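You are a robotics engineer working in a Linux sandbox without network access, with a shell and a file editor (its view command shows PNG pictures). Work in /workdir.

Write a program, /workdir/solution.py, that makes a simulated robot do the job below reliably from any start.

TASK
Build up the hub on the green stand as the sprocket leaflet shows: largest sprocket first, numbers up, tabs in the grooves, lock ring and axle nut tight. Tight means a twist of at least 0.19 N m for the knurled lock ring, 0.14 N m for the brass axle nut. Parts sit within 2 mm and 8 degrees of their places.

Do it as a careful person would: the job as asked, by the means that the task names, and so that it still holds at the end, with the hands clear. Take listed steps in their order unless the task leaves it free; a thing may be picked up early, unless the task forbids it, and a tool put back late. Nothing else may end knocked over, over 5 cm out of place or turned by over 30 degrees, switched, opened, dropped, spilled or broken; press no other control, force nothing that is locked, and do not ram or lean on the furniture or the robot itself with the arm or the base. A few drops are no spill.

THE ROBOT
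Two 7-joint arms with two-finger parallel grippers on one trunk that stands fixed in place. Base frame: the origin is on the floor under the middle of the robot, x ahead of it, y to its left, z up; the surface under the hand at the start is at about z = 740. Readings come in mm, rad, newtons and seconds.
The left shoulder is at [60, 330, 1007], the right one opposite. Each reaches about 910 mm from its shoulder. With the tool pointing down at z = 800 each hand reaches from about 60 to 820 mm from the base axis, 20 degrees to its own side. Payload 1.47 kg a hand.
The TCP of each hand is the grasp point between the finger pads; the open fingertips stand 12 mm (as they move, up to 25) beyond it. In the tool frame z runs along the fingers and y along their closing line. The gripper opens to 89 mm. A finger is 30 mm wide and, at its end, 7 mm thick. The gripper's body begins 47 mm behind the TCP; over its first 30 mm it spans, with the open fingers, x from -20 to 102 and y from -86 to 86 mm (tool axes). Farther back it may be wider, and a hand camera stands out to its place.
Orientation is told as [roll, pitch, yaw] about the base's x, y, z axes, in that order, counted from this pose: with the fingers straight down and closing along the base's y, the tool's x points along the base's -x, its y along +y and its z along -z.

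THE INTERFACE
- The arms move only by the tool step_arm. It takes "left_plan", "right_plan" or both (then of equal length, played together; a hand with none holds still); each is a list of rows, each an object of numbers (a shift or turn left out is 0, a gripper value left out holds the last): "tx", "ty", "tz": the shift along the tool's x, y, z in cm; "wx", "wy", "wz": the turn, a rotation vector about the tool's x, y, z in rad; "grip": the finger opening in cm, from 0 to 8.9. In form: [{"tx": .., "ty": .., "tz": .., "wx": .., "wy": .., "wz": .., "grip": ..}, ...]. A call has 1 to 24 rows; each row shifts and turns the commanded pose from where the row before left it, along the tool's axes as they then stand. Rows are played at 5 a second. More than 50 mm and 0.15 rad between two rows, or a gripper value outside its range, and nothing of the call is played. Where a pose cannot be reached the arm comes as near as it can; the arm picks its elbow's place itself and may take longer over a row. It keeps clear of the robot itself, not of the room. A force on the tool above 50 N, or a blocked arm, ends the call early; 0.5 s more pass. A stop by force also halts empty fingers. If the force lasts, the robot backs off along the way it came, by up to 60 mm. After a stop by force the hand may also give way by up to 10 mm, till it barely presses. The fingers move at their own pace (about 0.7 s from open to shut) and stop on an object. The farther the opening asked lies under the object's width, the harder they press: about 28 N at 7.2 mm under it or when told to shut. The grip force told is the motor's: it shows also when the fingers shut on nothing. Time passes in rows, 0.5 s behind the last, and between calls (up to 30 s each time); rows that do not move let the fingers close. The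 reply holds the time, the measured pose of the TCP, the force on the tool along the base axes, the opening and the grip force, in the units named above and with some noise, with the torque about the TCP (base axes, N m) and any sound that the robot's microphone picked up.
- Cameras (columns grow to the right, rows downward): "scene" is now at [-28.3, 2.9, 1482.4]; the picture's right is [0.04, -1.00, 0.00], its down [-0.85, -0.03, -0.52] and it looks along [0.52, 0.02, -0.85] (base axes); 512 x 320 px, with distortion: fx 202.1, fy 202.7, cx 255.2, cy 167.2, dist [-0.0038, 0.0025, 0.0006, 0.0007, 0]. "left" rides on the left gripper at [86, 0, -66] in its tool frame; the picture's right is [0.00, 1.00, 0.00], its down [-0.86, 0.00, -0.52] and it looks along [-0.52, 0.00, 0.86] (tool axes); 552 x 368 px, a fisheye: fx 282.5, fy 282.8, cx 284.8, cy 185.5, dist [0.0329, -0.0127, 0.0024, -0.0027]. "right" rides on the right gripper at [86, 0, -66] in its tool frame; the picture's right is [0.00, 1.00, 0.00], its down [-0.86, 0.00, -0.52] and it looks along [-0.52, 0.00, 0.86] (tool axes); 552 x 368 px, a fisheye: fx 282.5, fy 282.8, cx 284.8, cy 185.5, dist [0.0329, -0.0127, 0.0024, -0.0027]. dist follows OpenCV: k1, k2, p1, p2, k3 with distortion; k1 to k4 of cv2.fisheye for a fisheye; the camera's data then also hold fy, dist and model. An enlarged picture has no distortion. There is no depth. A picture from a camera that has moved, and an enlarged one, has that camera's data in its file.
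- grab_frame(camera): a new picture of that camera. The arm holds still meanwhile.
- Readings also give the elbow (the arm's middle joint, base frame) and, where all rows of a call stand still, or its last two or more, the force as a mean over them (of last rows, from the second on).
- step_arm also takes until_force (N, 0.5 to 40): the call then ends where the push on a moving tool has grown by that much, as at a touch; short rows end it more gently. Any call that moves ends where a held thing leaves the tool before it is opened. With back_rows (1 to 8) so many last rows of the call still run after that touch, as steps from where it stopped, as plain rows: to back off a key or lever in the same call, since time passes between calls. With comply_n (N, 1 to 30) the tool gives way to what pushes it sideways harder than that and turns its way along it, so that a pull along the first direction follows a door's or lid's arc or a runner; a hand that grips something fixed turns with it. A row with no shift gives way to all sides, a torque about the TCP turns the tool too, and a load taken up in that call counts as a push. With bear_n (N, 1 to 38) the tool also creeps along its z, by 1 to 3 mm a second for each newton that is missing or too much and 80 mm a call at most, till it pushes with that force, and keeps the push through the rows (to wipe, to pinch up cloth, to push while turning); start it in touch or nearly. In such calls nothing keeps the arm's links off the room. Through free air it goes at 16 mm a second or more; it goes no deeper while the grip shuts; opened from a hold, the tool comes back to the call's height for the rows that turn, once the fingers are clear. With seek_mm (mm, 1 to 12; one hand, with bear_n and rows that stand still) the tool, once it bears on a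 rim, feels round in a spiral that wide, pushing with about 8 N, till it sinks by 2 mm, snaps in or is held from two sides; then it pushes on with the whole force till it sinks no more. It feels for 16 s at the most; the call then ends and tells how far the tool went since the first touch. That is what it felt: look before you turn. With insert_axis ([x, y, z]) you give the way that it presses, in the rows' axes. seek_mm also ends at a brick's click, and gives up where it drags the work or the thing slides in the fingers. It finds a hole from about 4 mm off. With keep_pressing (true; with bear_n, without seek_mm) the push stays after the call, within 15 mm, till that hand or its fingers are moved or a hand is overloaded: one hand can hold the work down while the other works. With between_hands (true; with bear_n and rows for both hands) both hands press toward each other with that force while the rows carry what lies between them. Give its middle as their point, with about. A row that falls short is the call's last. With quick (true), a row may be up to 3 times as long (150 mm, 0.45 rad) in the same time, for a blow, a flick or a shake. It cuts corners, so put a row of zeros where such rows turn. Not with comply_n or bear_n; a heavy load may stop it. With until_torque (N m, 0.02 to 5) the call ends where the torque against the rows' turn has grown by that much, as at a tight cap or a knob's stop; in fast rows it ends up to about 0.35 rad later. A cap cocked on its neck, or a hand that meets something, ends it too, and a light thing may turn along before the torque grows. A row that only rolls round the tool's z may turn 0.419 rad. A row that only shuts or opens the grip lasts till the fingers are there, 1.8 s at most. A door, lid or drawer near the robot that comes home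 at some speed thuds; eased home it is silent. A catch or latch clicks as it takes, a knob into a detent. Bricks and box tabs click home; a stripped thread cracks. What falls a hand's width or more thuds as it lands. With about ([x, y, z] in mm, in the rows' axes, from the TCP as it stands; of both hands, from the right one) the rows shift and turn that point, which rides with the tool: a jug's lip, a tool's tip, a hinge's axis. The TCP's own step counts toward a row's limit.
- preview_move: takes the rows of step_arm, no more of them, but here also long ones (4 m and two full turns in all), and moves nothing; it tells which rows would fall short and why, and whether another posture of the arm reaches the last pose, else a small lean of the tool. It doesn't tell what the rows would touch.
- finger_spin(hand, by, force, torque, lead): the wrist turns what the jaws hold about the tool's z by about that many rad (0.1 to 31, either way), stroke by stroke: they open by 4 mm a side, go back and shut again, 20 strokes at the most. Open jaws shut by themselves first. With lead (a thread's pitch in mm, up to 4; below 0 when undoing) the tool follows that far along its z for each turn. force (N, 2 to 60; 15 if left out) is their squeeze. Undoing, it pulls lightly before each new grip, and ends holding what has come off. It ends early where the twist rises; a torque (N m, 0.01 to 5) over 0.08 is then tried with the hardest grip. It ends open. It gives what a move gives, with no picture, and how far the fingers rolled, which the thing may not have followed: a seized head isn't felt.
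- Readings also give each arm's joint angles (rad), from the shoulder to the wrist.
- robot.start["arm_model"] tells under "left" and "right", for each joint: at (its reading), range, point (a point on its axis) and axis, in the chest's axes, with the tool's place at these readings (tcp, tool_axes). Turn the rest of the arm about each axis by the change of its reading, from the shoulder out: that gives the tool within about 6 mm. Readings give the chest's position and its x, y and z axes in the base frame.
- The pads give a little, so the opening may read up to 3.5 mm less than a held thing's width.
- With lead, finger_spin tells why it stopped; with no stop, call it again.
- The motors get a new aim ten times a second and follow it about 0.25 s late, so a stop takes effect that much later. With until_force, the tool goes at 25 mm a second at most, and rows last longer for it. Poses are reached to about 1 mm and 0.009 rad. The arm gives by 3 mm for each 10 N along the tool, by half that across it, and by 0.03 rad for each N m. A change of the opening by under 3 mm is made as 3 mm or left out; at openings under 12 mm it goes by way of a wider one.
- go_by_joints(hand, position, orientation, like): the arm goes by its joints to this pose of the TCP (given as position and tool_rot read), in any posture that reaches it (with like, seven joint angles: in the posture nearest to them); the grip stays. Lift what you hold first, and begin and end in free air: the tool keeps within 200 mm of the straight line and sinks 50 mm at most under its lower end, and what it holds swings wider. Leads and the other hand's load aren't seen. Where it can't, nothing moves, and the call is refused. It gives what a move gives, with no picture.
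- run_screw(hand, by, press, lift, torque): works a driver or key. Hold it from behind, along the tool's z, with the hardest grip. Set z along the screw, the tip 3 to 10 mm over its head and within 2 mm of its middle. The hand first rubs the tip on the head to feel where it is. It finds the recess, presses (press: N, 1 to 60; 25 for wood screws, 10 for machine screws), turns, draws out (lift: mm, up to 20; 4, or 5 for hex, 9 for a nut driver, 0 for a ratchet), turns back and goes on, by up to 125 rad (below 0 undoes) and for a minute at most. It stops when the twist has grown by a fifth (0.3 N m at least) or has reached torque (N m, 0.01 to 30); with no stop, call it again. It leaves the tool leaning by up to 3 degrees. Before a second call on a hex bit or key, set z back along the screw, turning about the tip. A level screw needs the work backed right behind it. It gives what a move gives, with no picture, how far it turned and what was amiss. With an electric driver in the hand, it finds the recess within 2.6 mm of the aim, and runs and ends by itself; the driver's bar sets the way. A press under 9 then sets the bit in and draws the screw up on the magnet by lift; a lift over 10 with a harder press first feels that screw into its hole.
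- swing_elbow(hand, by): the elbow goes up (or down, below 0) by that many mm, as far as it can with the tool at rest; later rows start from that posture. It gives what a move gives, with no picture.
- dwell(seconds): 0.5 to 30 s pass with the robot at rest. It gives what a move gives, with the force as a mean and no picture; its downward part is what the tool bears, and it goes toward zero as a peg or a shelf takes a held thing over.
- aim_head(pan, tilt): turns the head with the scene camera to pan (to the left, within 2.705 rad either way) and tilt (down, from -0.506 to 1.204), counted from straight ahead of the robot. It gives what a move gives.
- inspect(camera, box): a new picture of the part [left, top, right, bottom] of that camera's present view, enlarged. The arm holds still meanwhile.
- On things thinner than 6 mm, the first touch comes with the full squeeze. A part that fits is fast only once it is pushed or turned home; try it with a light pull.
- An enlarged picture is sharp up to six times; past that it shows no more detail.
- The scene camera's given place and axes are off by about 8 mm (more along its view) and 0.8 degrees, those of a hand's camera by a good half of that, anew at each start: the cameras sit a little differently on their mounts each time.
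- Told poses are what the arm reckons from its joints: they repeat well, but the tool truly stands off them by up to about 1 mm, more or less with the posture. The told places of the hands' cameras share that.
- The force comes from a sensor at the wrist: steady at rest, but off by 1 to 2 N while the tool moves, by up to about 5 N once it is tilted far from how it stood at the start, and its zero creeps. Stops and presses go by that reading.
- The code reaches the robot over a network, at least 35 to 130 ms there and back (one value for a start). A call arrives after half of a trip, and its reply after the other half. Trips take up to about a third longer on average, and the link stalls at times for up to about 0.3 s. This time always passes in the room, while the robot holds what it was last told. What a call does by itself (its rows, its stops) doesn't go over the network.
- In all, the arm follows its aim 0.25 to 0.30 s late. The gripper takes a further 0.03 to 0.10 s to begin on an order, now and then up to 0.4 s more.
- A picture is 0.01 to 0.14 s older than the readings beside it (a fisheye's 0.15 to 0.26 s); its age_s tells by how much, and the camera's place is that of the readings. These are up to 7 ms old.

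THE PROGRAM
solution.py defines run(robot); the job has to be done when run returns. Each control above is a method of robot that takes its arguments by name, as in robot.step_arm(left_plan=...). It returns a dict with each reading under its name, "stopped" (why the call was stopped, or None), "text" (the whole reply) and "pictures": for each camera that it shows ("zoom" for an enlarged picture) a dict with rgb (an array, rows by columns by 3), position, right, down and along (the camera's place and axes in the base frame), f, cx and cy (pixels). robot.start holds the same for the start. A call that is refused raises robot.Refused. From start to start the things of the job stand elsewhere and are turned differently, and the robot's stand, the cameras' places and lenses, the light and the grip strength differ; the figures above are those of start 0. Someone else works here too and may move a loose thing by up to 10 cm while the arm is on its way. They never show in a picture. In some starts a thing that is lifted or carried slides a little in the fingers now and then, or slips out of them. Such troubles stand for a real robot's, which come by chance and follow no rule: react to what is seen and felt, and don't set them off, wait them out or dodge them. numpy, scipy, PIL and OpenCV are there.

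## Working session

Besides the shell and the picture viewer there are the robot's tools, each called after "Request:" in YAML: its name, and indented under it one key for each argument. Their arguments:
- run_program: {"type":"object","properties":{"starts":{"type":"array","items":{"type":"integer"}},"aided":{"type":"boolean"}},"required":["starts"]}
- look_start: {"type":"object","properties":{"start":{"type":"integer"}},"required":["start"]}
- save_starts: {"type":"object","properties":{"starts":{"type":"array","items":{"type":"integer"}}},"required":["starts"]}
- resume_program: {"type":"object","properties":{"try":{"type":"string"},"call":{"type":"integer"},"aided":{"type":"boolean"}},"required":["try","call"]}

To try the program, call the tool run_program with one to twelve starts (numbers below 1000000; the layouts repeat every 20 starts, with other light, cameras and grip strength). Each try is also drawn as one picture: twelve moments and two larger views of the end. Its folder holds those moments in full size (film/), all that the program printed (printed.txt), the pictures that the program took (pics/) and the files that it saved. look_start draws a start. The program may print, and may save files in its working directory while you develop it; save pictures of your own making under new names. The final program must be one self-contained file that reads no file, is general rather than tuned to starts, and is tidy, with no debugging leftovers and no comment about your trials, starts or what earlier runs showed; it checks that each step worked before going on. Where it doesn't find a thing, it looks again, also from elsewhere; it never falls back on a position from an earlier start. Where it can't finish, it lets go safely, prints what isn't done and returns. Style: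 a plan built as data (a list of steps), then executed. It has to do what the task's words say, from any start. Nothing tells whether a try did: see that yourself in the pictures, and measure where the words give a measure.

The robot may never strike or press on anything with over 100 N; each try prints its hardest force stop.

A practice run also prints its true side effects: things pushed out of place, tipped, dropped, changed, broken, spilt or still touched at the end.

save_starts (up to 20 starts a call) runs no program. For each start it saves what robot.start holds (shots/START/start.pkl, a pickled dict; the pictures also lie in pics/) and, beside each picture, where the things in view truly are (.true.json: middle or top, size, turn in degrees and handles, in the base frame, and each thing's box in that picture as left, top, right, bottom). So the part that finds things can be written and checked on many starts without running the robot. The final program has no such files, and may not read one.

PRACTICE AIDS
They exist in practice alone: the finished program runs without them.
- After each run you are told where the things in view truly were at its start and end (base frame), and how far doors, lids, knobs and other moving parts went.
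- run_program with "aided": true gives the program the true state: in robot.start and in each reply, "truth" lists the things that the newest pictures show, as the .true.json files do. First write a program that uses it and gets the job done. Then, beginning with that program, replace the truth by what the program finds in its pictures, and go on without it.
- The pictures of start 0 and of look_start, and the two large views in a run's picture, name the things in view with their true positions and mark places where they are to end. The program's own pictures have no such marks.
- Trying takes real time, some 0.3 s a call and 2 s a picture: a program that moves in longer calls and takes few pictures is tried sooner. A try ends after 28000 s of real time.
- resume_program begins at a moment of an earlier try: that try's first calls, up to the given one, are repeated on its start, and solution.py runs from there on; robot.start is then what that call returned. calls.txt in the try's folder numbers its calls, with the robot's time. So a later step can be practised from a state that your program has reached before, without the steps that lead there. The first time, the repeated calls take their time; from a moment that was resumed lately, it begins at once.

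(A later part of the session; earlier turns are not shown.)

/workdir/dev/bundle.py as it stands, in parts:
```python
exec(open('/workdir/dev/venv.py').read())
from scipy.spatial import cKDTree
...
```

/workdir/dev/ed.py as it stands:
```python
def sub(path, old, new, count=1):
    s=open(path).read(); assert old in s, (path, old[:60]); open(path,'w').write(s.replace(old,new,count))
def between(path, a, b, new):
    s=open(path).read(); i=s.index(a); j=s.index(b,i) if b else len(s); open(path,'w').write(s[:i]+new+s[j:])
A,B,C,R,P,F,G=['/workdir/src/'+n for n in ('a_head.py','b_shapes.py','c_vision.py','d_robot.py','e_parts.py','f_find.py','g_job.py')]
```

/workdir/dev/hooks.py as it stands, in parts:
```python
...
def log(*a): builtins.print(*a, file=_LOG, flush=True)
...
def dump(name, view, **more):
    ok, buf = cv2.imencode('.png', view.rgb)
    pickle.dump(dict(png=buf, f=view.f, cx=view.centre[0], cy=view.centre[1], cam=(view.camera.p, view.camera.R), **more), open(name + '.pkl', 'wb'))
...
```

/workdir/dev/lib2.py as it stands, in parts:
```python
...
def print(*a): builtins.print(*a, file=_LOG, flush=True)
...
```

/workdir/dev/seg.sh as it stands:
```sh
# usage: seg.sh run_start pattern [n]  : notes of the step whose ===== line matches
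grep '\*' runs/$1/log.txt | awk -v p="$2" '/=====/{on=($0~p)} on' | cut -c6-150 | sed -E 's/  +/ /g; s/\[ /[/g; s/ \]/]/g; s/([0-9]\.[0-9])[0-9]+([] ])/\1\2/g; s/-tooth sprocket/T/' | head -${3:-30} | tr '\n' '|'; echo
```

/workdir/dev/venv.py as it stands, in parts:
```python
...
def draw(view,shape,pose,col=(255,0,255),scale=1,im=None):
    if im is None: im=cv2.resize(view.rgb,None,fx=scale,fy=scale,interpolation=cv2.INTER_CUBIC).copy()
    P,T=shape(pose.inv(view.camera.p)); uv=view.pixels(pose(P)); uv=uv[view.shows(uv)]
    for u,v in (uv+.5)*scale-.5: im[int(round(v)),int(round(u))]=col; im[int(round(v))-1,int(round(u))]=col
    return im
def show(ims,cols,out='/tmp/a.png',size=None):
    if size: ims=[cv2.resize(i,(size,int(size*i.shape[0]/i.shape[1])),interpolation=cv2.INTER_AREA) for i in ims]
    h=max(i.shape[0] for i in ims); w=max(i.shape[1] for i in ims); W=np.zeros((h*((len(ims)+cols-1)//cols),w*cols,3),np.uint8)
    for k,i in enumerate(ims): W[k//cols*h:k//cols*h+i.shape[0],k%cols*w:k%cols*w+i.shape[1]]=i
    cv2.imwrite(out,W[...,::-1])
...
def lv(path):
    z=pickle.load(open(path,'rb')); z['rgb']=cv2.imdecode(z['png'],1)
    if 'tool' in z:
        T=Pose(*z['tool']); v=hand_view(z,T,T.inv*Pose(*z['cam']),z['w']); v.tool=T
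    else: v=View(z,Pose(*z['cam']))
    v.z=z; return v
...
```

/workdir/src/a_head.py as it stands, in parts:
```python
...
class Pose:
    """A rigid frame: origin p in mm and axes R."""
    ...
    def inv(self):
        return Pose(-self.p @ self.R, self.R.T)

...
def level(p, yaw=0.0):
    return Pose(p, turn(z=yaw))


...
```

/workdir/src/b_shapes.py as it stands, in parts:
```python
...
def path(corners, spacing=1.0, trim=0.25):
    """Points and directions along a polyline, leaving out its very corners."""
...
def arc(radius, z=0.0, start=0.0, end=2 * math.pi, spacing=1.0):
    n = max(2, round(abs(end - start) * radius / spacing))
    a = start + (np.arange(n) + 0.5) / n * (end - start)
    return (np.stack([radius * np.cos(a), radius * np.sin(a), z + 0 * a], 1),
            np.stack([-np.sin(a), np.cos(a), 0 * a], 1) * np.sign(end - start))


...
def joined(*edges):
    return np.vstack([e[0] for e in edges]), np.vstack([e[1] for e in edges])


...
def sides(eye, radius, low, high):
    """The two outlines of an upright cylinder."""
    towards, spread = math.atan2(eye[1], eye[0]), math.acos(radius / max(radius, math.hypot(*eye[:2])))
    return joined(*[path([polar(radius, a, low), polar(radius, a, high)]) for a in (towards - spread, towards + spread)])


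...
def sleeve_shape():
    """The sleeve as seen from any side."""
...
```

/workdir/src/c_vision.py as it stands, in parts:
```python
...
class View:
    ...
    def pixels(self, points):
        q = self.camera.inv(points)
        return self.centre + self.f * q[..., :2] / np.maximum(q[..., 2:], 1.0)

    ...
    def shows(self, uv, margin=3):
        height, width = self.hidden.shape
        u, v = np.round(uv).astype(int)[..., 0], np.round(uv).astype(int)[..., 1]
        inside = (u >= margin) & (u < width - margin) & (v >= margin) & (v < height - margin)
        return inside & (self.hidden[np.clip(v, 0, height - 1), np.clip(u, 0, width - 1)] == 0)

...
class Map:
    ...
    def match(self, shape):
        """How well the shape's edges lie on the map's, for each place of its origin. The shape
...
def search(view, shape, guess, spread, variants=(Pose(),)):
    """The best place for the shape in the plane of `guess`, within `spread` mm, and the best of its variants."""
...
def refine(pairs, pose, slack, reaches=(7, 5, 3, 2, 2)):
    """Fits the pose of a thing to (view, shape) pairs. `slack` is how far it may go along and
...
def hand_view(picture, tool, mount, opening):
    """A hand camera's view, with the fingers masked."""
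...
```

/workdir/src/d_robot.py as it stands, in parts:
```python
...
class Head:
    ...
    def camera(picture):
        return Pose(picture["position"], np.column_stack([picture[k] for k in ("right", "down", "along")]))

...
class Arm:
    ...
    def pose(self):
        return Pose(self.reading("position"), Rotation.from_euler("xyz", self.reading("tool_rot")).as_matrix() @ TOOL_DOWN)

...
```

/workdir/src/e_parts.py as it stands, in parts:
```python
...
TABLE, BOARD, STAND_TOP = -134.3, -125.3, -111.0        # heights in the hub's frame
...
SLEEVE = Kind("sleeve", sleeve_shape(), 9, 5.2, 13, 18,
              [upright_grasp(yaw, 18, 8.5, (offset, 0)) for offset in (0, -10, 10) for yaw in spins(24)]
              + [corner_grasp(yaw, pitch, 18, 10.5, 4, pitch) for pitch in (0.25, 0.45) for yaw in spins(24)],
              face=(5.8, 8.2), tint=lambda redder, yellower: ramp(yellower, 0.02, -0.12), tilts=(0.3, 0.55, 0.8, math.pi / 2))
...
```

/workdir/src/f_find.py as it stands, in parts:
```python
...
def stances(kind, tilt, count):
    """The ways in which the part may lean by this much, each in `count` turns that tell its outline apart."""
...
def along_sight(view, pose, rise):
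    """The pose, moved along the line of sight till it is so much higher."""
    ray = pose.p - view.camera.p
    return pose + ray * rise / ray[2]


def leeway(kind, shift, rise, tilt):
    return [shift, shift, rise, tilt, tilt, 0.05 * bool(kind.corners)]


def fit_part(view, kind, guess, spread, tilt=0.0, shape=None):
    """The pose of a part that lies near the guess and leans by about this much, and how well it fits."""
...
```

View /tmp/a.png

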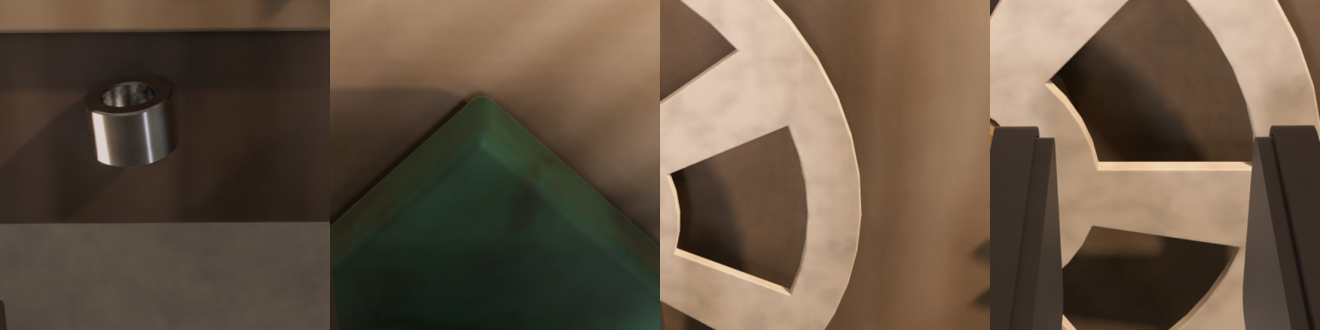

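```bash
cd /workdir; cat >> dev/venv.py <<'E'
import re
def tagged(run,pat,step=None):
    """(view, line) for the notes that match, within steps whose title matches"""
    n=0; on=step is None; out=[]
    for l in open(f'/workdir/runs/{run}/log.txt').read().split('\n'):
        m=re.match(r'# ?(\d+)',l)
        if m: n=int(m[1])
        if step and '=====' in l: on=bool(re.search(step,l))
        if on and re.search(r'\* '+pat,l):
            for k in (1,2):
                f=f'/workdir/runs/{run}/v{n+k+(pat.startswith("hub")):03d}.pkl'
                if os.path.exists(f): out.append((lv(f),l)); break
    return out
def hubz(run):
    l=[l for l in open(f'/workdir/runs/{run}/log.txt') if 'head error' in l][0]
    return np.array([float(x) for x in re.findall(r'-?\d+\.?\d*',l)[:3]])
E
python3 - <<'E'
exec(open('/workdir/dev/venv.py').read())
ims=[]
for run in ('032_start1','032_start0','032_start16'):
    for pat in ('look sleeve','again','held'):
        v,l=tagged(run,pat,'sleeve')[-1 if run.endswith('16') and pat=='look sleeve' else 0]; ims.append(v.rgb)
    ims.append(tagged(run.replace('start0','start9').replace('start16','start11'),'held','sleeve')[-1][0].rgb)
show(ims,4,size=330)
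E
sh dev/seg.sh 032_start9 sleeve 17;  sh dev/seg.sh 032_start11 sleeve 14
```

```text
===== 2 sleeve drop None|look sleeve [505.6 85.7 759.8] 0.0 0.0 0.76|grasp left 1.5 0.0 [0. 0. 16.4] 11.48|again [505.2 86.7 758.5] 0.0 0.0 0.6 0.6|held [-1.5 -0.0 1.1] [-0.1 -2.3 -0.0] 0.61|hub [-0.2 0.9 -1.3] 0.7|peck [0 0] 0.0 [-0.3 -0.0 32.8]|down [-0.2 -0.1 32.8] 10.8 10.8|down [-0.2 -0.2 32.8] 10.8 10.8|down [-0.1 -0.2 32.8] 10.8 10.8|down [-0.2 0.2 32.8] 10.8 10.8|down [-0.1 0.1 32.7] 10.8 10.8|TROUBLE the sleeve jams on the hub|held [0.0 0.0 -0.] [0.2 -0.6 0.0] 0.6|hub [-0.2 0.7 -1.3] 0.7|peck [0 0] 0.0 [0.2 0.3 32.8]|down [0.2 0.3 32.8] 10.8 10.8|
===== 2 sleeve drop None|look sleeve [549.2 236.1 756.9] -0.0 0.0 0.67|grasp left 0.7 0.0 [10. 0. 16.4] 12|again [547.7 234.4 760.7] -0.0 0.0 0.5 0.52|held [-2.0 0.2 1.8] [-0.3 -1.8 -0.0] 0.61|hub [-0.0 0.3 -0.4] 0.76|peck [0 0] 0.0 [0.2 0.1 33.4]|down [-0.7 0.6 33.2] 10.8 10.8|down [-0.3 1.2 21.6] 10.8 10.8|down [0.1 0.9 19.6] 10.8 10.8|down [0.3 0.9 19.5] 10.8 10.8|down [0.3 0.9 19.2] 10.8 10.8|TROUBLE the sleeve jams on the hub|held [0.3 0.0 -0.6] [0.4 -5.5 0.0] 0.61|
```

View /tmp/a.png

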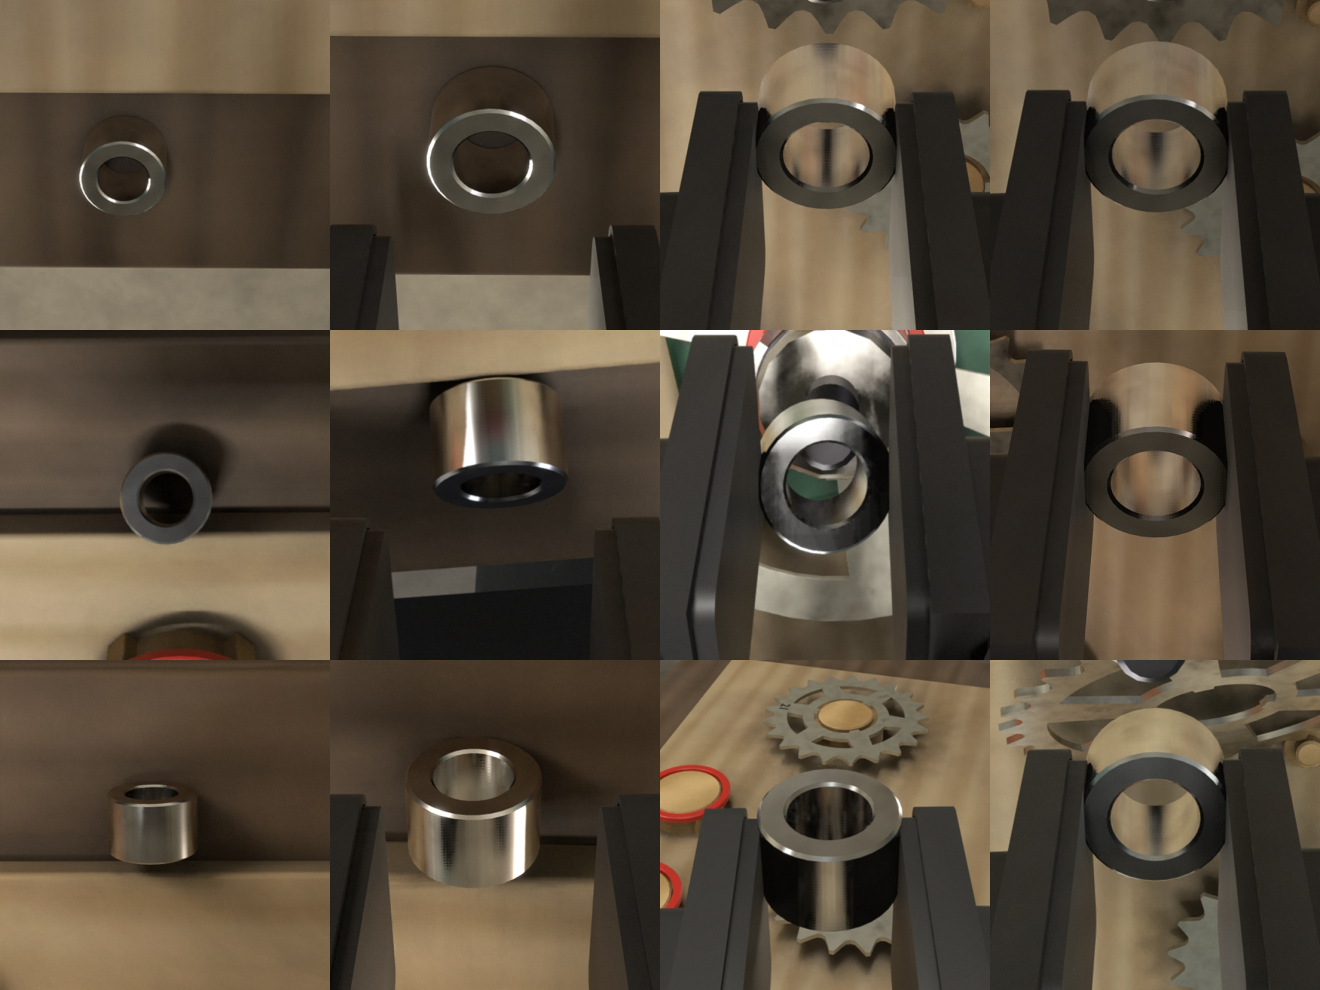

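```bash
cd /workdir; cat > dev/e24.py <<'E'
exec(open('/workdir/dev/venv.py').read())
D=[]
for run in sorted(os.path.basename(d) for d in glob.glob('runs/032_start*')):
    z=hubz(run); last=[]
    for v,l in tagged(run,'look sleeve'):
        key=np.append(v.z['P'][:2],v.camera.p[:2])
        if any(np.linalg.norm(key-k)<25 for k in last): continue
        last.append(key); D.append((run,v.z,z,float(l.split()[-1]),float(l.split()[-2])))
pickle.dump(D,open('/tmp/sl.pkl','wb'))
ims=[]
for i,(run,z,h,s,t) in enumerate(D):
    im=cv2.resize(z['rgb'],(132,132),interpolation=cv2.INTER_AREA); cv2.putText(im,f'{i} s{run[9:]} {s:.2f}',(2,11),0,0.4,(255,255,0)); ims.append(im)
print(len(D)); show(ims,10)
E
python3 dev/e24.py
```

```text
44
```

View /tmp/a.png

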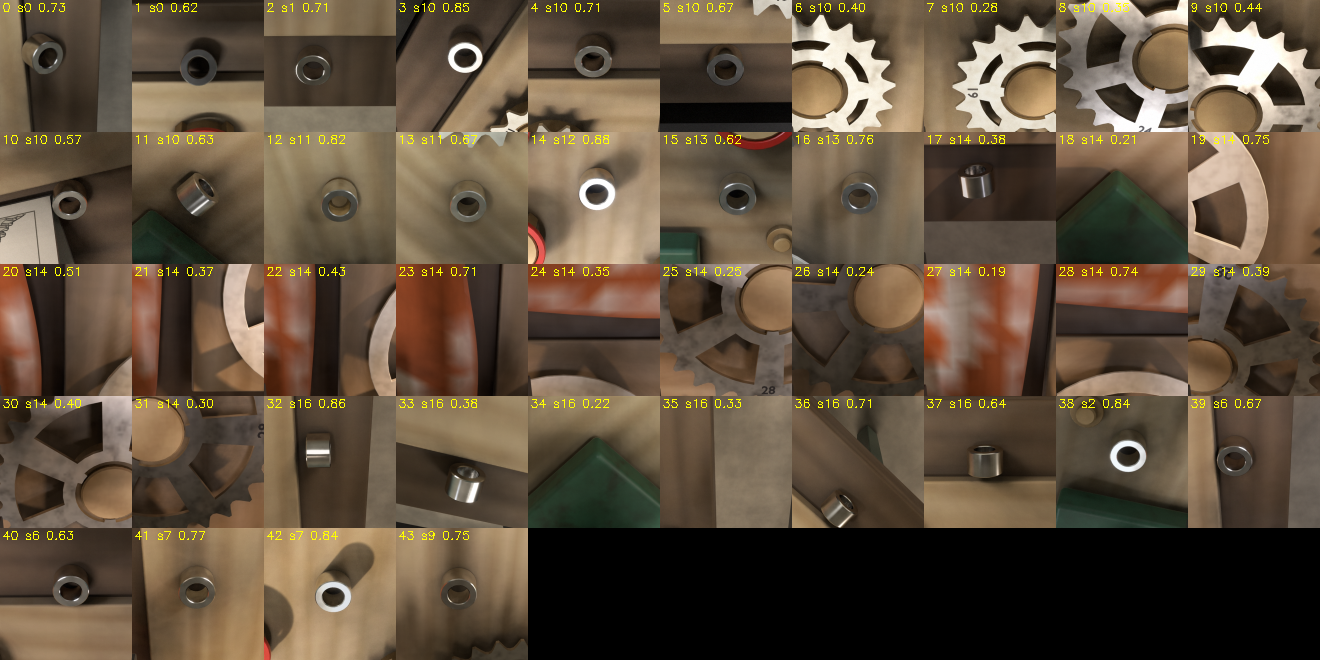

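```bash
cd /workdir; cat > dev/e25.py <<'E'
exec(open('/workdir/dev/venv.py').read())
D=pickle.load(open('/tmp/sl.pkl','rb'))
TRUE=[0,1,2,3,4,5,10,11,12,13,14,15,16,17,32,33,36,37,38,39,40,41,42,43]
def mk(z):
    T=Pose(*z['tool']); v=hand_view(z,T,T.inv*Pose(*z['cam']),z['w']); v.tool=T; v.z=z; return v
def shown(v,shape,pose): return v.shows(v.pixels(pose(shape(pose.inv(v.camera.p))[0])),5).mean()
def look(v,hz,shape,spread=28):
    guess=level(v.z['P']); fits=[]
    for tilt,mids in ((0,(TABLE+6.5,BOARD+6.5,BOARD+11.5)),(0.3,(TABLE+9,BOARD+9)),(0.55,(TABLE+10,BOARD+10)),(0.8,(TABLE+11,)),(math.pi/2,(TABLE+9,BOARD+9))):
        for m in mids:
            g=along_sight(v,guess,hz+m+6.5-guess.p[2]); p,s=fit_part(v,SLEEVE,g,spread,tilt,shape); fits.append((p,s*shown(v,shape,p),s))
    return max(fits,key=lambda f:f[1])
if __name__=='__main__':
  ims=[]
  for i in (17,33,36,32,37,11,19,23,28,20):
    run,z,h,s,t=D[i]; v=mk(z); t0=time.time(); p,s2,s1=look(v,h[2],SLEEVE.shape)
    print(i,i in TRUE,round(s2,2),round(s1,2),p([0,0,-6.5]).round(1),round(p.tilt,2),round(time.time()-t0))
    im=draw(v,SLEEVE.shape,p); u,w=np.clip(v.pixels(p([0,0,-6.5])),130,422).astype(int); ims.append(im[w-130:w+130,u-130:u+130])
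  show(ims,5)
E
python3 dev/e25.py
```

```text
17 True 0.4 0.4 [367.3 416.2 748.7] 1.67 1
33 True 0.41 0.41 [251.8 236.2 760.3] 1.5 1
36 True 0.72 0.72 [214.7 217.3 758.8] 1.57 1
32 True 0.68 0.68 [253.1 238.  743.6] 1.58 1
37 True 0.52 0.52 [252.7 236.2 758. ] 1.56 1
11 True 0.55 0.55 [ 428.4 -115.4  749.7] 1.53 1
19 False 0.35 0.35 [422.3 321.1 748.6] 1.49 1
23 False 0.7 0.7 [563.2 251.9 757.5] 1.56 1
28 False 0.48 0.48 [550.6 309.6 748. ] 1.61 1
20 False 0.34 0.34 [564.4 268.8 748.8] 1.44 1
```

View /tmp/a.png

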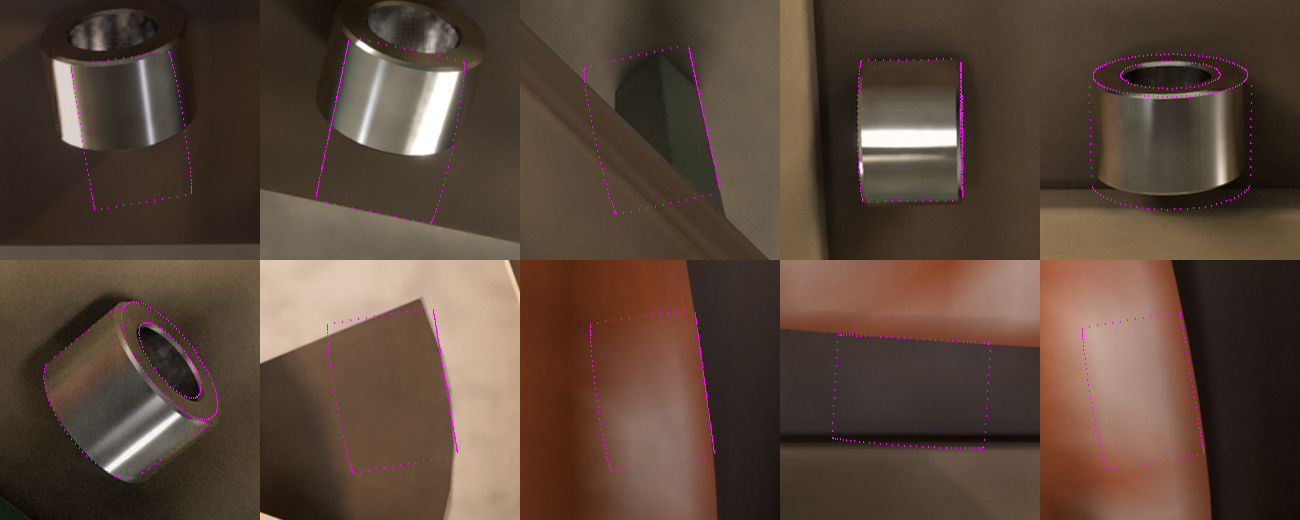

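```bash
cd /workdir; cat > dev/e26.py <<'E'
exec(open('/workdir/dev/e25.py').read().split("if __name__")[0])
def variant(k):
    def seen(eye):
        towards = math.atan2(eye[1], eye[0]); near=(towards-1.5,towards+1.5); far=(towards+1.64,towards+4.64)
        edges = [sides(eye, 9.0, -12.5, -0.5)]
        for z, inwards in ((0.0, -1), (-13.0, 1)):
            if (z - eye[2]) * inwards > 0.2*np.linalg.norm(eye):
                a=lambda r,d,*s: arc(r,z+d*inwards,*s,spacing=0.8)
                edges += [[a(8.57,0),a(5.52,0)],[a(9,.45,*near),a(8.57,0,*far),a(5.52,0,*near),a(5.2,.33,*far)],
                          [a(8.57,0),a(5.52,0),a(9,.45,*near),a(5.2,.33,*far)],[a(8.78,.22),a(5.36,.16)],[a(8.57,0),a(5.52,0),a(9,.45),a(5.2,.33)]][k]
            else:
                edges.append(arc(9.0, z + 0.45 * inwards, towards - 1.4, towards + 1.4, 0.8))
        return joined(*edges)
    return seen
for k in map(int,sys.argv[1:]):
    sh=variant(k); T=[];Fs=[];Z=[]
    for i,(run,z,h,s,t) in enumerate(D):
        v=mk(z); p,s2,_=look(v,h[2],sh)
        (T if i in TRUE else Fs).append(round(s2*100))
        if i in TRUE: Z.append(f'{p([0,0,-6.5])[2]-h[2]+874.3:.0f}/{p.tilt*57.3:.0f}')
    print(k,'T',*T,'| F',max(Fs),sorted(Fs)[-3],'\n  ',*Z,flush=True)
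E
(python3 dev/e26.py 0 1 2 > /tmp/o1 & python3 dev/e26.py 3 4 > /tmp/o2; wait; cat /tmp/o1 /tmp/o2)
```

```text
0 T 73 64 71 79 66 62 55 59 83 56 85 67 73 38 79 41 36 46 81 64 62 77 80 75 | F 59 55 
   750/34 751/31 748/3 747/0 750/0 746/1 745/2 748/88 758/2 755/1 754/2 756/5 755/0 748/89 747/91 759/88 747/89 759/91 754/1 746/6 747/1 755/0 756/0 754/1
1 T 79 76 79 78 73 75 75 74 72 84 81 86 84 38 79 41 39 49 69 82 67 86 74 80 | F 59 55 
   749/34 750/33 745/1 746/0 746/0 745/0 746/0 757/90 756/1 754/1 753/2 755/0 754/1 759/30 747/91 759/88 749/88 744/88 754/0 746/0 747/2 755/0 755/0 753/0
2 T 76 70 76 80 74 71 75 72 84 77 82 78 79 33 79 41 35 71 73 78 70 81 80 79 | F 59 55 
   749/34 750/38 746/0 747/0 746/0 745/0 746/0 757/90 758/2 754/0 754/2 755/0 755/0 757/84 747/91 759/88 747/89 747/90 755/0 746/0 746/1 755/0 755/0 754/0
3 T 70 67 76 63 68 73 70 56 76 73 77 66 72 42 79 41 36 61 63 79 65 74 74 65 | F 59 55 
   748/34 747/22 745/1 745/1 746/0 744/1 745/1 749/91 756/1 754/1 752/3 756/1 754/1 750/32 747/91 759/88 749/88 743/88 754/1 745/1 748/0 755/1 750/0 753/1
4 T 73 68 79 72 74 54 74 69 75 72 74 75 77 33 79 41 32 65 67 77 69 77 73 77 | F 59 55 
   750/34 750/39 746/0 746/0 745/0 745/5 746/0 757/90 758/2 754/0 754/1 755/0 755/0 757/84 747/91 759/88 747/89 747/90 754/1 746/0 746/0 755/0 755/0 753/0
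```

```bash
cd /workdir; python3 - <<'E'
exec(open('/workdir/dev/ed.py').read())
between(B,"def sleeve_shape","def posed",'''def sleeve_shape():
    """The sleeve as seen from any side, with both edges of the chamfers that face the eye."""
    def seen(eye):
        towards = math.atan2(eye[1], eye[0])
        edges = [sides(eye, 9.0, -12.5, -0.5)]
        for z, inwards in ((0.0, -1), (-13.0, 1)):
            edges.append(arc(9.0, z + 0.45 * inwards, towards - 1.45, towards + 1.45, 0.8))
            if (z - eye[2]) * inwards > 0.2 * np.linalg.norm(eye):
                edges += [arc(8.57, z, spacing=0.8), arc(5.52, z, spacing=0.8),
                          arc(5.2, z + 0.33 * inwards, towards + 1.64, towards + 4.64, 0.8)]
        return joined(*edges)
    return seen


''')
E
cat > dev/e27.py <<'E'
exec(open('/workdir/dev/e25.py').read().split("if __name__")[0])
shape=SLEEVE.shape
def allfits(v,hz,spread=28):
    guess=level(v.z['P']); fits=[]
    for m in (TABLE+9,BOARD+9):
        g=along_sight(v,guess,hz+m+6.5-guess.p[2])
        for st in stances(SLEEVE,math.pi/2,1):
            p=search(v,shape,g,spread,[st]); q,s=refine([(v,shape)],p,leeway(SLEEVE,3,2,0.15)); fits.append((q,s,len(shape(q.inv(v.camera.p))[0])))
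    return sorted(fits,key=lambda f:-f[1])
ims=[]
for i in (17,33,36,37,11):
    run,z,h,s,t=D[i]; v=mk(z); t0=time.time(); F=allfits(v,h[2])
    print(i,[(round(s,2),n) for q,s,n in F[:6]],round(time.time()-t0,1))
    for p in (F[0][0],[f for f in F if f[2]>150][0][0]):
        im=draw(v,shape,p); u,w=np.clip(v.pixels(p([0,0,-6.5])),110,442).astype(int); ims.append(im[w-110:w+110,u-110:u+110])
    print('    ',[(round(s,2),q([0,0,-6.5]).round(),round(q.tilt,2)) for q,s,n in F if n>150][:2])
show(ims[::2]+ims[1::2],5)
E
python3 dev/e27.py
```

```text
17 [(0.6, 219), (0.59, 219), (0.59, 219), (0.57, 219), (0.44, 220), (0.41, 90)] 1.8
     [(0.6, array([369., 410., 746.]), 1.55), (0.59, array([369., 410., 747.]), 1.59)]
33 [(0.61, 219), (0.59, 220), (0.54, 219), (0.41, 90), (0.41, 90), (0.37, 90)] 1.6
     [(0.61, array([251., 235., 745.]), 1.6), (0.59, array([251., 235., 745.]), 1.54)]
36 [(0.52, 220), (0.52, 220), (0.4, 220), (0.4, 220), (0.4, 90), (0.38, 90)] 1.5
     [(0.52, array([254., 236., 746.]), 1.54), (0.52, array([254., 236., 746.]), 1.6)]
37 [(0.63, 220), (0.62, 220), (0.47, 220), (0.46, 220), (0.41, 90), (0.4, 90)] 1.5
     [(0.63, array([257., 236., 741.]), 1.55), (0.62, array([257., 236., 741.]), 1.59)]
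11 [(0.71, 219), (0.71, 220), (0.61, 219), (0.61, 220), (0.48, 219), (0.46, 220)] 1.6
     [(0.71, array([ 432., -119.,  758.]), 1.57), (0.71, array([ 432., -119.,  758.]), 1.57)]
```

View /tmp/a.png

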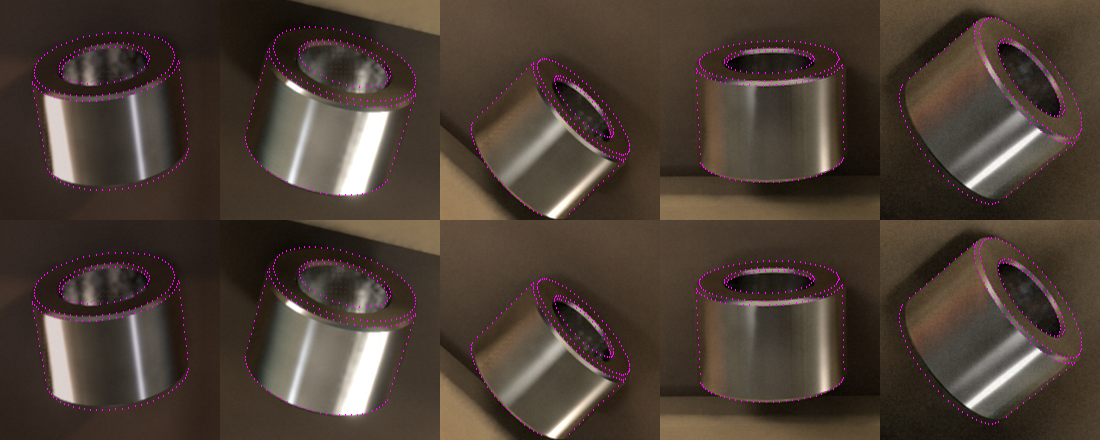

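```bash
cd /workdir; wc -l src/*; cat src/a_*.py src/b_*.py
```

```text
   86 src/a_head.py
  162 src/b_shapes.py
  164 src/c_vision.py
  215 src/d_robot.py
  144 src/e_parts.py
  112 src/f_find.py
  616 src/g_job.py
 1499 total
import math
from dataclasses import dataclass
from typing import Callable

import cv2
import numpy as np
from scipy.spatial.transform import Rotation

UP = np.array([0.0, 0.0, 1.0])


# ---------------------------------------------------------------- frames

def turn(x=0.0, y=0.0, z=0.0):
    """The rotation matrix of a rotation vector."""
    return Rotation.from_rotvec([x, y, z]).as_matrix()


def rotvec(matrix):
    return Rotation.from_matrix(matrix).as_rotvec()


def wrap(angle, period=2 * math.pi):
    """The equivalent angle nearest to zero."""
    return (angle + period / 2) % period - period / 2


class Pose:
    """A rigid frame: origin p in mm and axes R."""

    def __init__(self, p=(0, 0, 0), R=np.eye(3)):
        self.p, self.R = np.array(p, float), np.array(R, float)

    def __call__(self, points):
        return np.asarray(points, float) @ self.R.T + self.p

    def __mul__(self, other):
        return Pose(self(other.p), self.R @ other.R)

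    def __add__(self, shift):
        return Pose(self.p + shift, self.R)

    def at_height(self, z):
        return Pose([self.p[0], self.p[1], z], self.R)

    @property
    def inv(self):
        return Pose(-self.p @ self.R, self.R.T)

    @property
    def yaw(self):
        return math.atan2(self.R[1, 0] - self.R[0, 1], self.R[0, 0] + self.R[1, 1])

    @property
    def tilt(self):
        return math.acos(min(1.0, self.R[2, 2]))


def level(p, yaw=0.0):
    return Pose(p, turn(z=yaw))


def spins(count, first=0.0, period=2 * math.pi):
    return [first + period * k / count for k in range(count)]


def yawed(yaws):
    return [level([0, 0, 0], yaw) for yaw in yaws]


def mean_pose(poses):
    return Pose(np.mean([q.p for q in poses], 0), Rotation.from_matrix([q.R for q in poses]).mean().as_matrix())


TOOL_DOWN = np.diag([-1.0, 1.0, -1.0])
CAMERA_MOUNT = Pose([86, 0, -66], turn(y=-0.5435) @ turn(z=math.pi / 2))


def tool_axes(yaw, pitch=0.0):
    return turn(z=yaw) @ turn(y=pitch) @ TOOL_DOWN


def fingertip(opening):
    """How far the fingertips stand beyond the TCP: they swing on 55 mm links."""
    return math.sqrt(55 ** 2 - (opening / 2 - 9) ** 2) - 30.04


# ---------------------------------------------------------------- shapes
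# A shape is a function of the eye's place (in the thing's frame, origin on its top face) that
# gives points on the edges to be seen from there, and their directions.

def path(corners, spacing=1.0, trim=0.25):
    """Points and directions along a polyline, leaving out its very corners."""
    points, tangents = [], []
    for a, b in zip(np.array(corners[:-1], float), np.array(corners[1:], float)):
        length = np.linalg.norm(b - a)
        n = max(1, round((length - 2 * trim) / spacing))
        share = (trim + (np.arange(n) + 0.5) / n * (length - 2 * trim)) / length
        points.append(a + share[:, None] * (b - a)), tangents.append(np.tile((b - a) / length, (n, 1)))
    return np.vstack(points), np.vstack(tangents)


def arc(radius, z=0.0, start=0.0, end=2 * math.pi, spacing=1.0):
    n = max(2, round(abs(end - start) * radius / spacing))
    a = start + (np.arange(n) + 0.5) / n * (end - start)
    return (np.stack([radius * np.cos(a), radius * np.sin(a), z + 0 * a], 1),
            np.stack([-np.sin(a), np.cos(a), 0 * a], 1) * np.sign(end - start))


def polar(radius, angle, z=0.0):
    return radius * math.cos(angle), radius * math.sin(angle), z


def joined(*edges):
    return np.vstack([e[0] for e in edges]), np.vstack([e[1] for e in edges])


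def repeated(edges, count, first=0.0):
    spins = [turn(z=first + 2 * math.pi * k / count).T for k in range(count)]
    return joined(*[(edges[0] @ spin, edges[1] @ spin) for spin in spins])


def finger_shape(opening):
    """The outline of both fingers as the hand's camera sees it, in the tool frame."""
    lines = [[(15, 6.96, -11), (15, 6.96, -4)], [(14.3, 5.3, -0.9), (14.3, 2, -0.9)],
             [(11, -0.03, -0.68), (-10, -0.03, -0.68)], [(-15.18, -0.07, -5), (-15.18, -0.07, -32)],
             [(6.85, 13.96, -26), (6.85, 13.96, -12)], [(6.85, 12.5, -10.59), (6.85, 9.5, -10.59)]]
    points, tangents = joined(*[path(np.add(line, [0, opening / 2, fingertip(opening)]), 0.5) for line in lines])
    edges = joined((points, tangents), (points * [1, -1, 1], tangents * [1, -1, 1]))
    return lambda eye: edges


def backwards(edges):
    return edges[0], -edges[1]


def sides(eye, radius, low, high):
    """The two outlines of an upright cylinder."""
    towards, spread = math.atan2(eye[1], eye[0]), math.acos(radius / max(radius, math.hypot(*eye[:2])))
    return joined(*[path([polar(radius, a, low), polar(radius, a, high)]) for a in (towards - spread, towards + spread)])


def unhidden(shape, columns, pose=Pose()):
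    """The shape of a thing at this pose, less what upright tubes (inner, outer, low, high) on the z axis hide."""
    def seen(eye):
        points, tangents = shape(eye)
        start, ray, keep = pose(points), pose(eye) - pose(points), np.ones(len(points), bool)
        for inner, outer, low, high in columns:
            first, last = (np.maximum((z - start[:, 2]) / ray[:, 2], 0) for z in (low, high))
            nearest = np.clip(-(start * ray)[:, :2].sum(1) / (ray[:, :2] ** 2).sum(1), first, last)
            radii = [np.linalg.norm(start[:, :2] + t[:, None] * ray[:, :2], axis=1) for t in (nearest, first, last)]
            keep &= (start[:, 2] > high - 0.05) | (radii[0] > outer - 0.15) | (np.max(radii, 0) < inner)
        return points[keep], tangents[keep]
    return seen


def plate(outline, thickness, bore=None):
    """A flat part: its outline (material on the left), and the foot of the walls that face the eye."""
    points, tangents = outline
    outward = np.cross(tangents, UP)

    def seen(eye):
        facing = ((eye - points) * outward).sum(1) > 0.1 * np.linalg.norm(eye - points, axis=1)
        return joined(outline, (points[facing] - thickness * UP, tangents[facing]), *([bore] if bore else []))
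    return seen


def windows(inner, outer, inner_angle, first):
    """Six windows between spokes."""
    a, b = inner_angle, math.radians(20.85)
    return repeated(joined(arc(inner, 0, -a, a), path([polar(inner, a), polar(outer, b)]),
                           arc(outer, 0, b, -b), path([polar(outer, -b), polar(inner, -a)])), 6, first)


def pitch_radius(teeth):
    return 6.35 / math.sin(math.pi / teeth)


def sprocket_shape(teeth):
    """A sprocket with its number and a tab towards -x and a tooth towards -y."""
    pitch, half, tab = pitch_radius(teeth), math.pi / teeth, 0.167
    flank = [(pitch + 2.25, 0.83, 0), polar(pitch - 3.27, half - 2.07 / pitch), polar(pitch - 4.05, half)]
    tooth = path([np.multiply(q, [1, -1, 1]) for q in flank[::-1]] + flank)
    third = joined(path([polar(17.5, -tab), polar(15.6, -tab), polar(15.6, tab), polar(17.5, tab)], 0.6),
                   arc(17.5, 0, tab, 2 * math.pi / 3 - tab))
    edges = [repeated(tooth, teeth, -math.pi / 2), backwards(repeated(third, 3, math.pi))]
    if teeth >= 19:
        edges.append(windows(23.43, pitch - 10.7, math.radians(15.73), math.pi / 6))
    return plate(joined(*edges), 1.9)


def guard_shape():
    return plate(joined(arc(61.5), backwards(arc(17.45)), windows(27.8, 51.7, math.radians(17.8), 0)), 1.9)


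def ring_shape(outer, inner, height):
    spacing = min(1.0, outer / 16)
    flat = plate(arc(outer, spacing=spacing), height, arc(inner, spacing=spacing))
    return lambda eye: joined(flat(eye), sides(eye, outer, -height, 0)) if height > 5 else flat(eye)


def sleeve_shape():
    """The sleeve as seen from any side, with both edges of the chamfers that face the eye."""
    def seen(eye):
        towards = math.atan2(eye[1], eye[0])
        edges = [sides(eye, 9.0, -12.5, -0.5)]
        for z, inwards in ((0.0, -1), (-13.0, 1)):
            edges.append(arc(9.0, z + 0.45 * inwards, towards - 1.45, towards + 1.45, 0.8))
            if (z - eye[2]) * inwards > 0.2 * np.linalg.norm(eye):
                edges += [arc(8.57, z, spacing=0.8), arc(5.52, z, spacing=0.8),
                          arc(5.2, z + 0.33 * inwards, towards + 1.64, towards + 4.64, 0.8)]
        return joined(*edges)
    return seen


def posed(shape, pose):
    """The shape of a thing that lies at this pose."""
    def seen(eye):
        points, tangents = shape(pose.inv(eye))
        return pose(points), tangents @ pose.R.T
    return seen


def nut_shape():
    """The nut with two of its flats facing along x."""
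    return plate(path([polar(9.66, math.pi / 6 + k * math.pi / 3) for k in range(7)], 0.5), 9.0, arc(5.26, spacing=0.5))


# The hub's frame lies on top of the grooved body, with a groove towards -x.
SHOULDER, BODY_TOP, THREAD_TOP, AXLE_TOP = -37.2, 0.8, 10.8, 36.6
HUB_COLUMNS = [(0, 4.9, THREAD_TOP, AXLE_TOP - 1.1), (0, 13.6, 0, THREAD_TOP), (0, 17.14, -37.9, 0), (0, 20.56, -43.04, -37.9)]


def hub_top_shape(eye):
    """The axle and the top of the lock ring's thread."""
    towards = math.atan2(eye[1], eye[0])
    return joined(arc(13.3, THREAD_TOP, spacing=0.7), arc(4.8, THREAD_TOP, towards - 1.3, towards + 1.3, 0.5),
                  arc(3.87, AXLE_TOP, spacing=0.7), arc(4.92, 35.5, towards + 1.7, towards + 4.58, 0.7),
                  sides(eye, 4.87, 19, 35), sides(eye, 4.8, 11, 17))


def hub_shape():
    half, hole = 0.2, arc(1.12, -43, spacing=0.7)
    groove = joined(*[path([polar(17.1, a, -37.6), polar(17.1, a, -1)]) for a in (-half, half)])
    land = arc(17.1, 0, half, 2 * math.pi / 3 - half)
    body = joined(arc(28.93, -43), repeated((hole[0] + [24.4, 0, 0], hole[1]), 18, math.pi / 2), arc(20.56, -37.6),
                  repeated(joined(groove, land), 3, math.pi))
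    return unhidden(lambda eye: joined(body, sides(eye, 17.1, -37.6, 0), hub_top_shape(eye)), HUB_COLUMNS)
```

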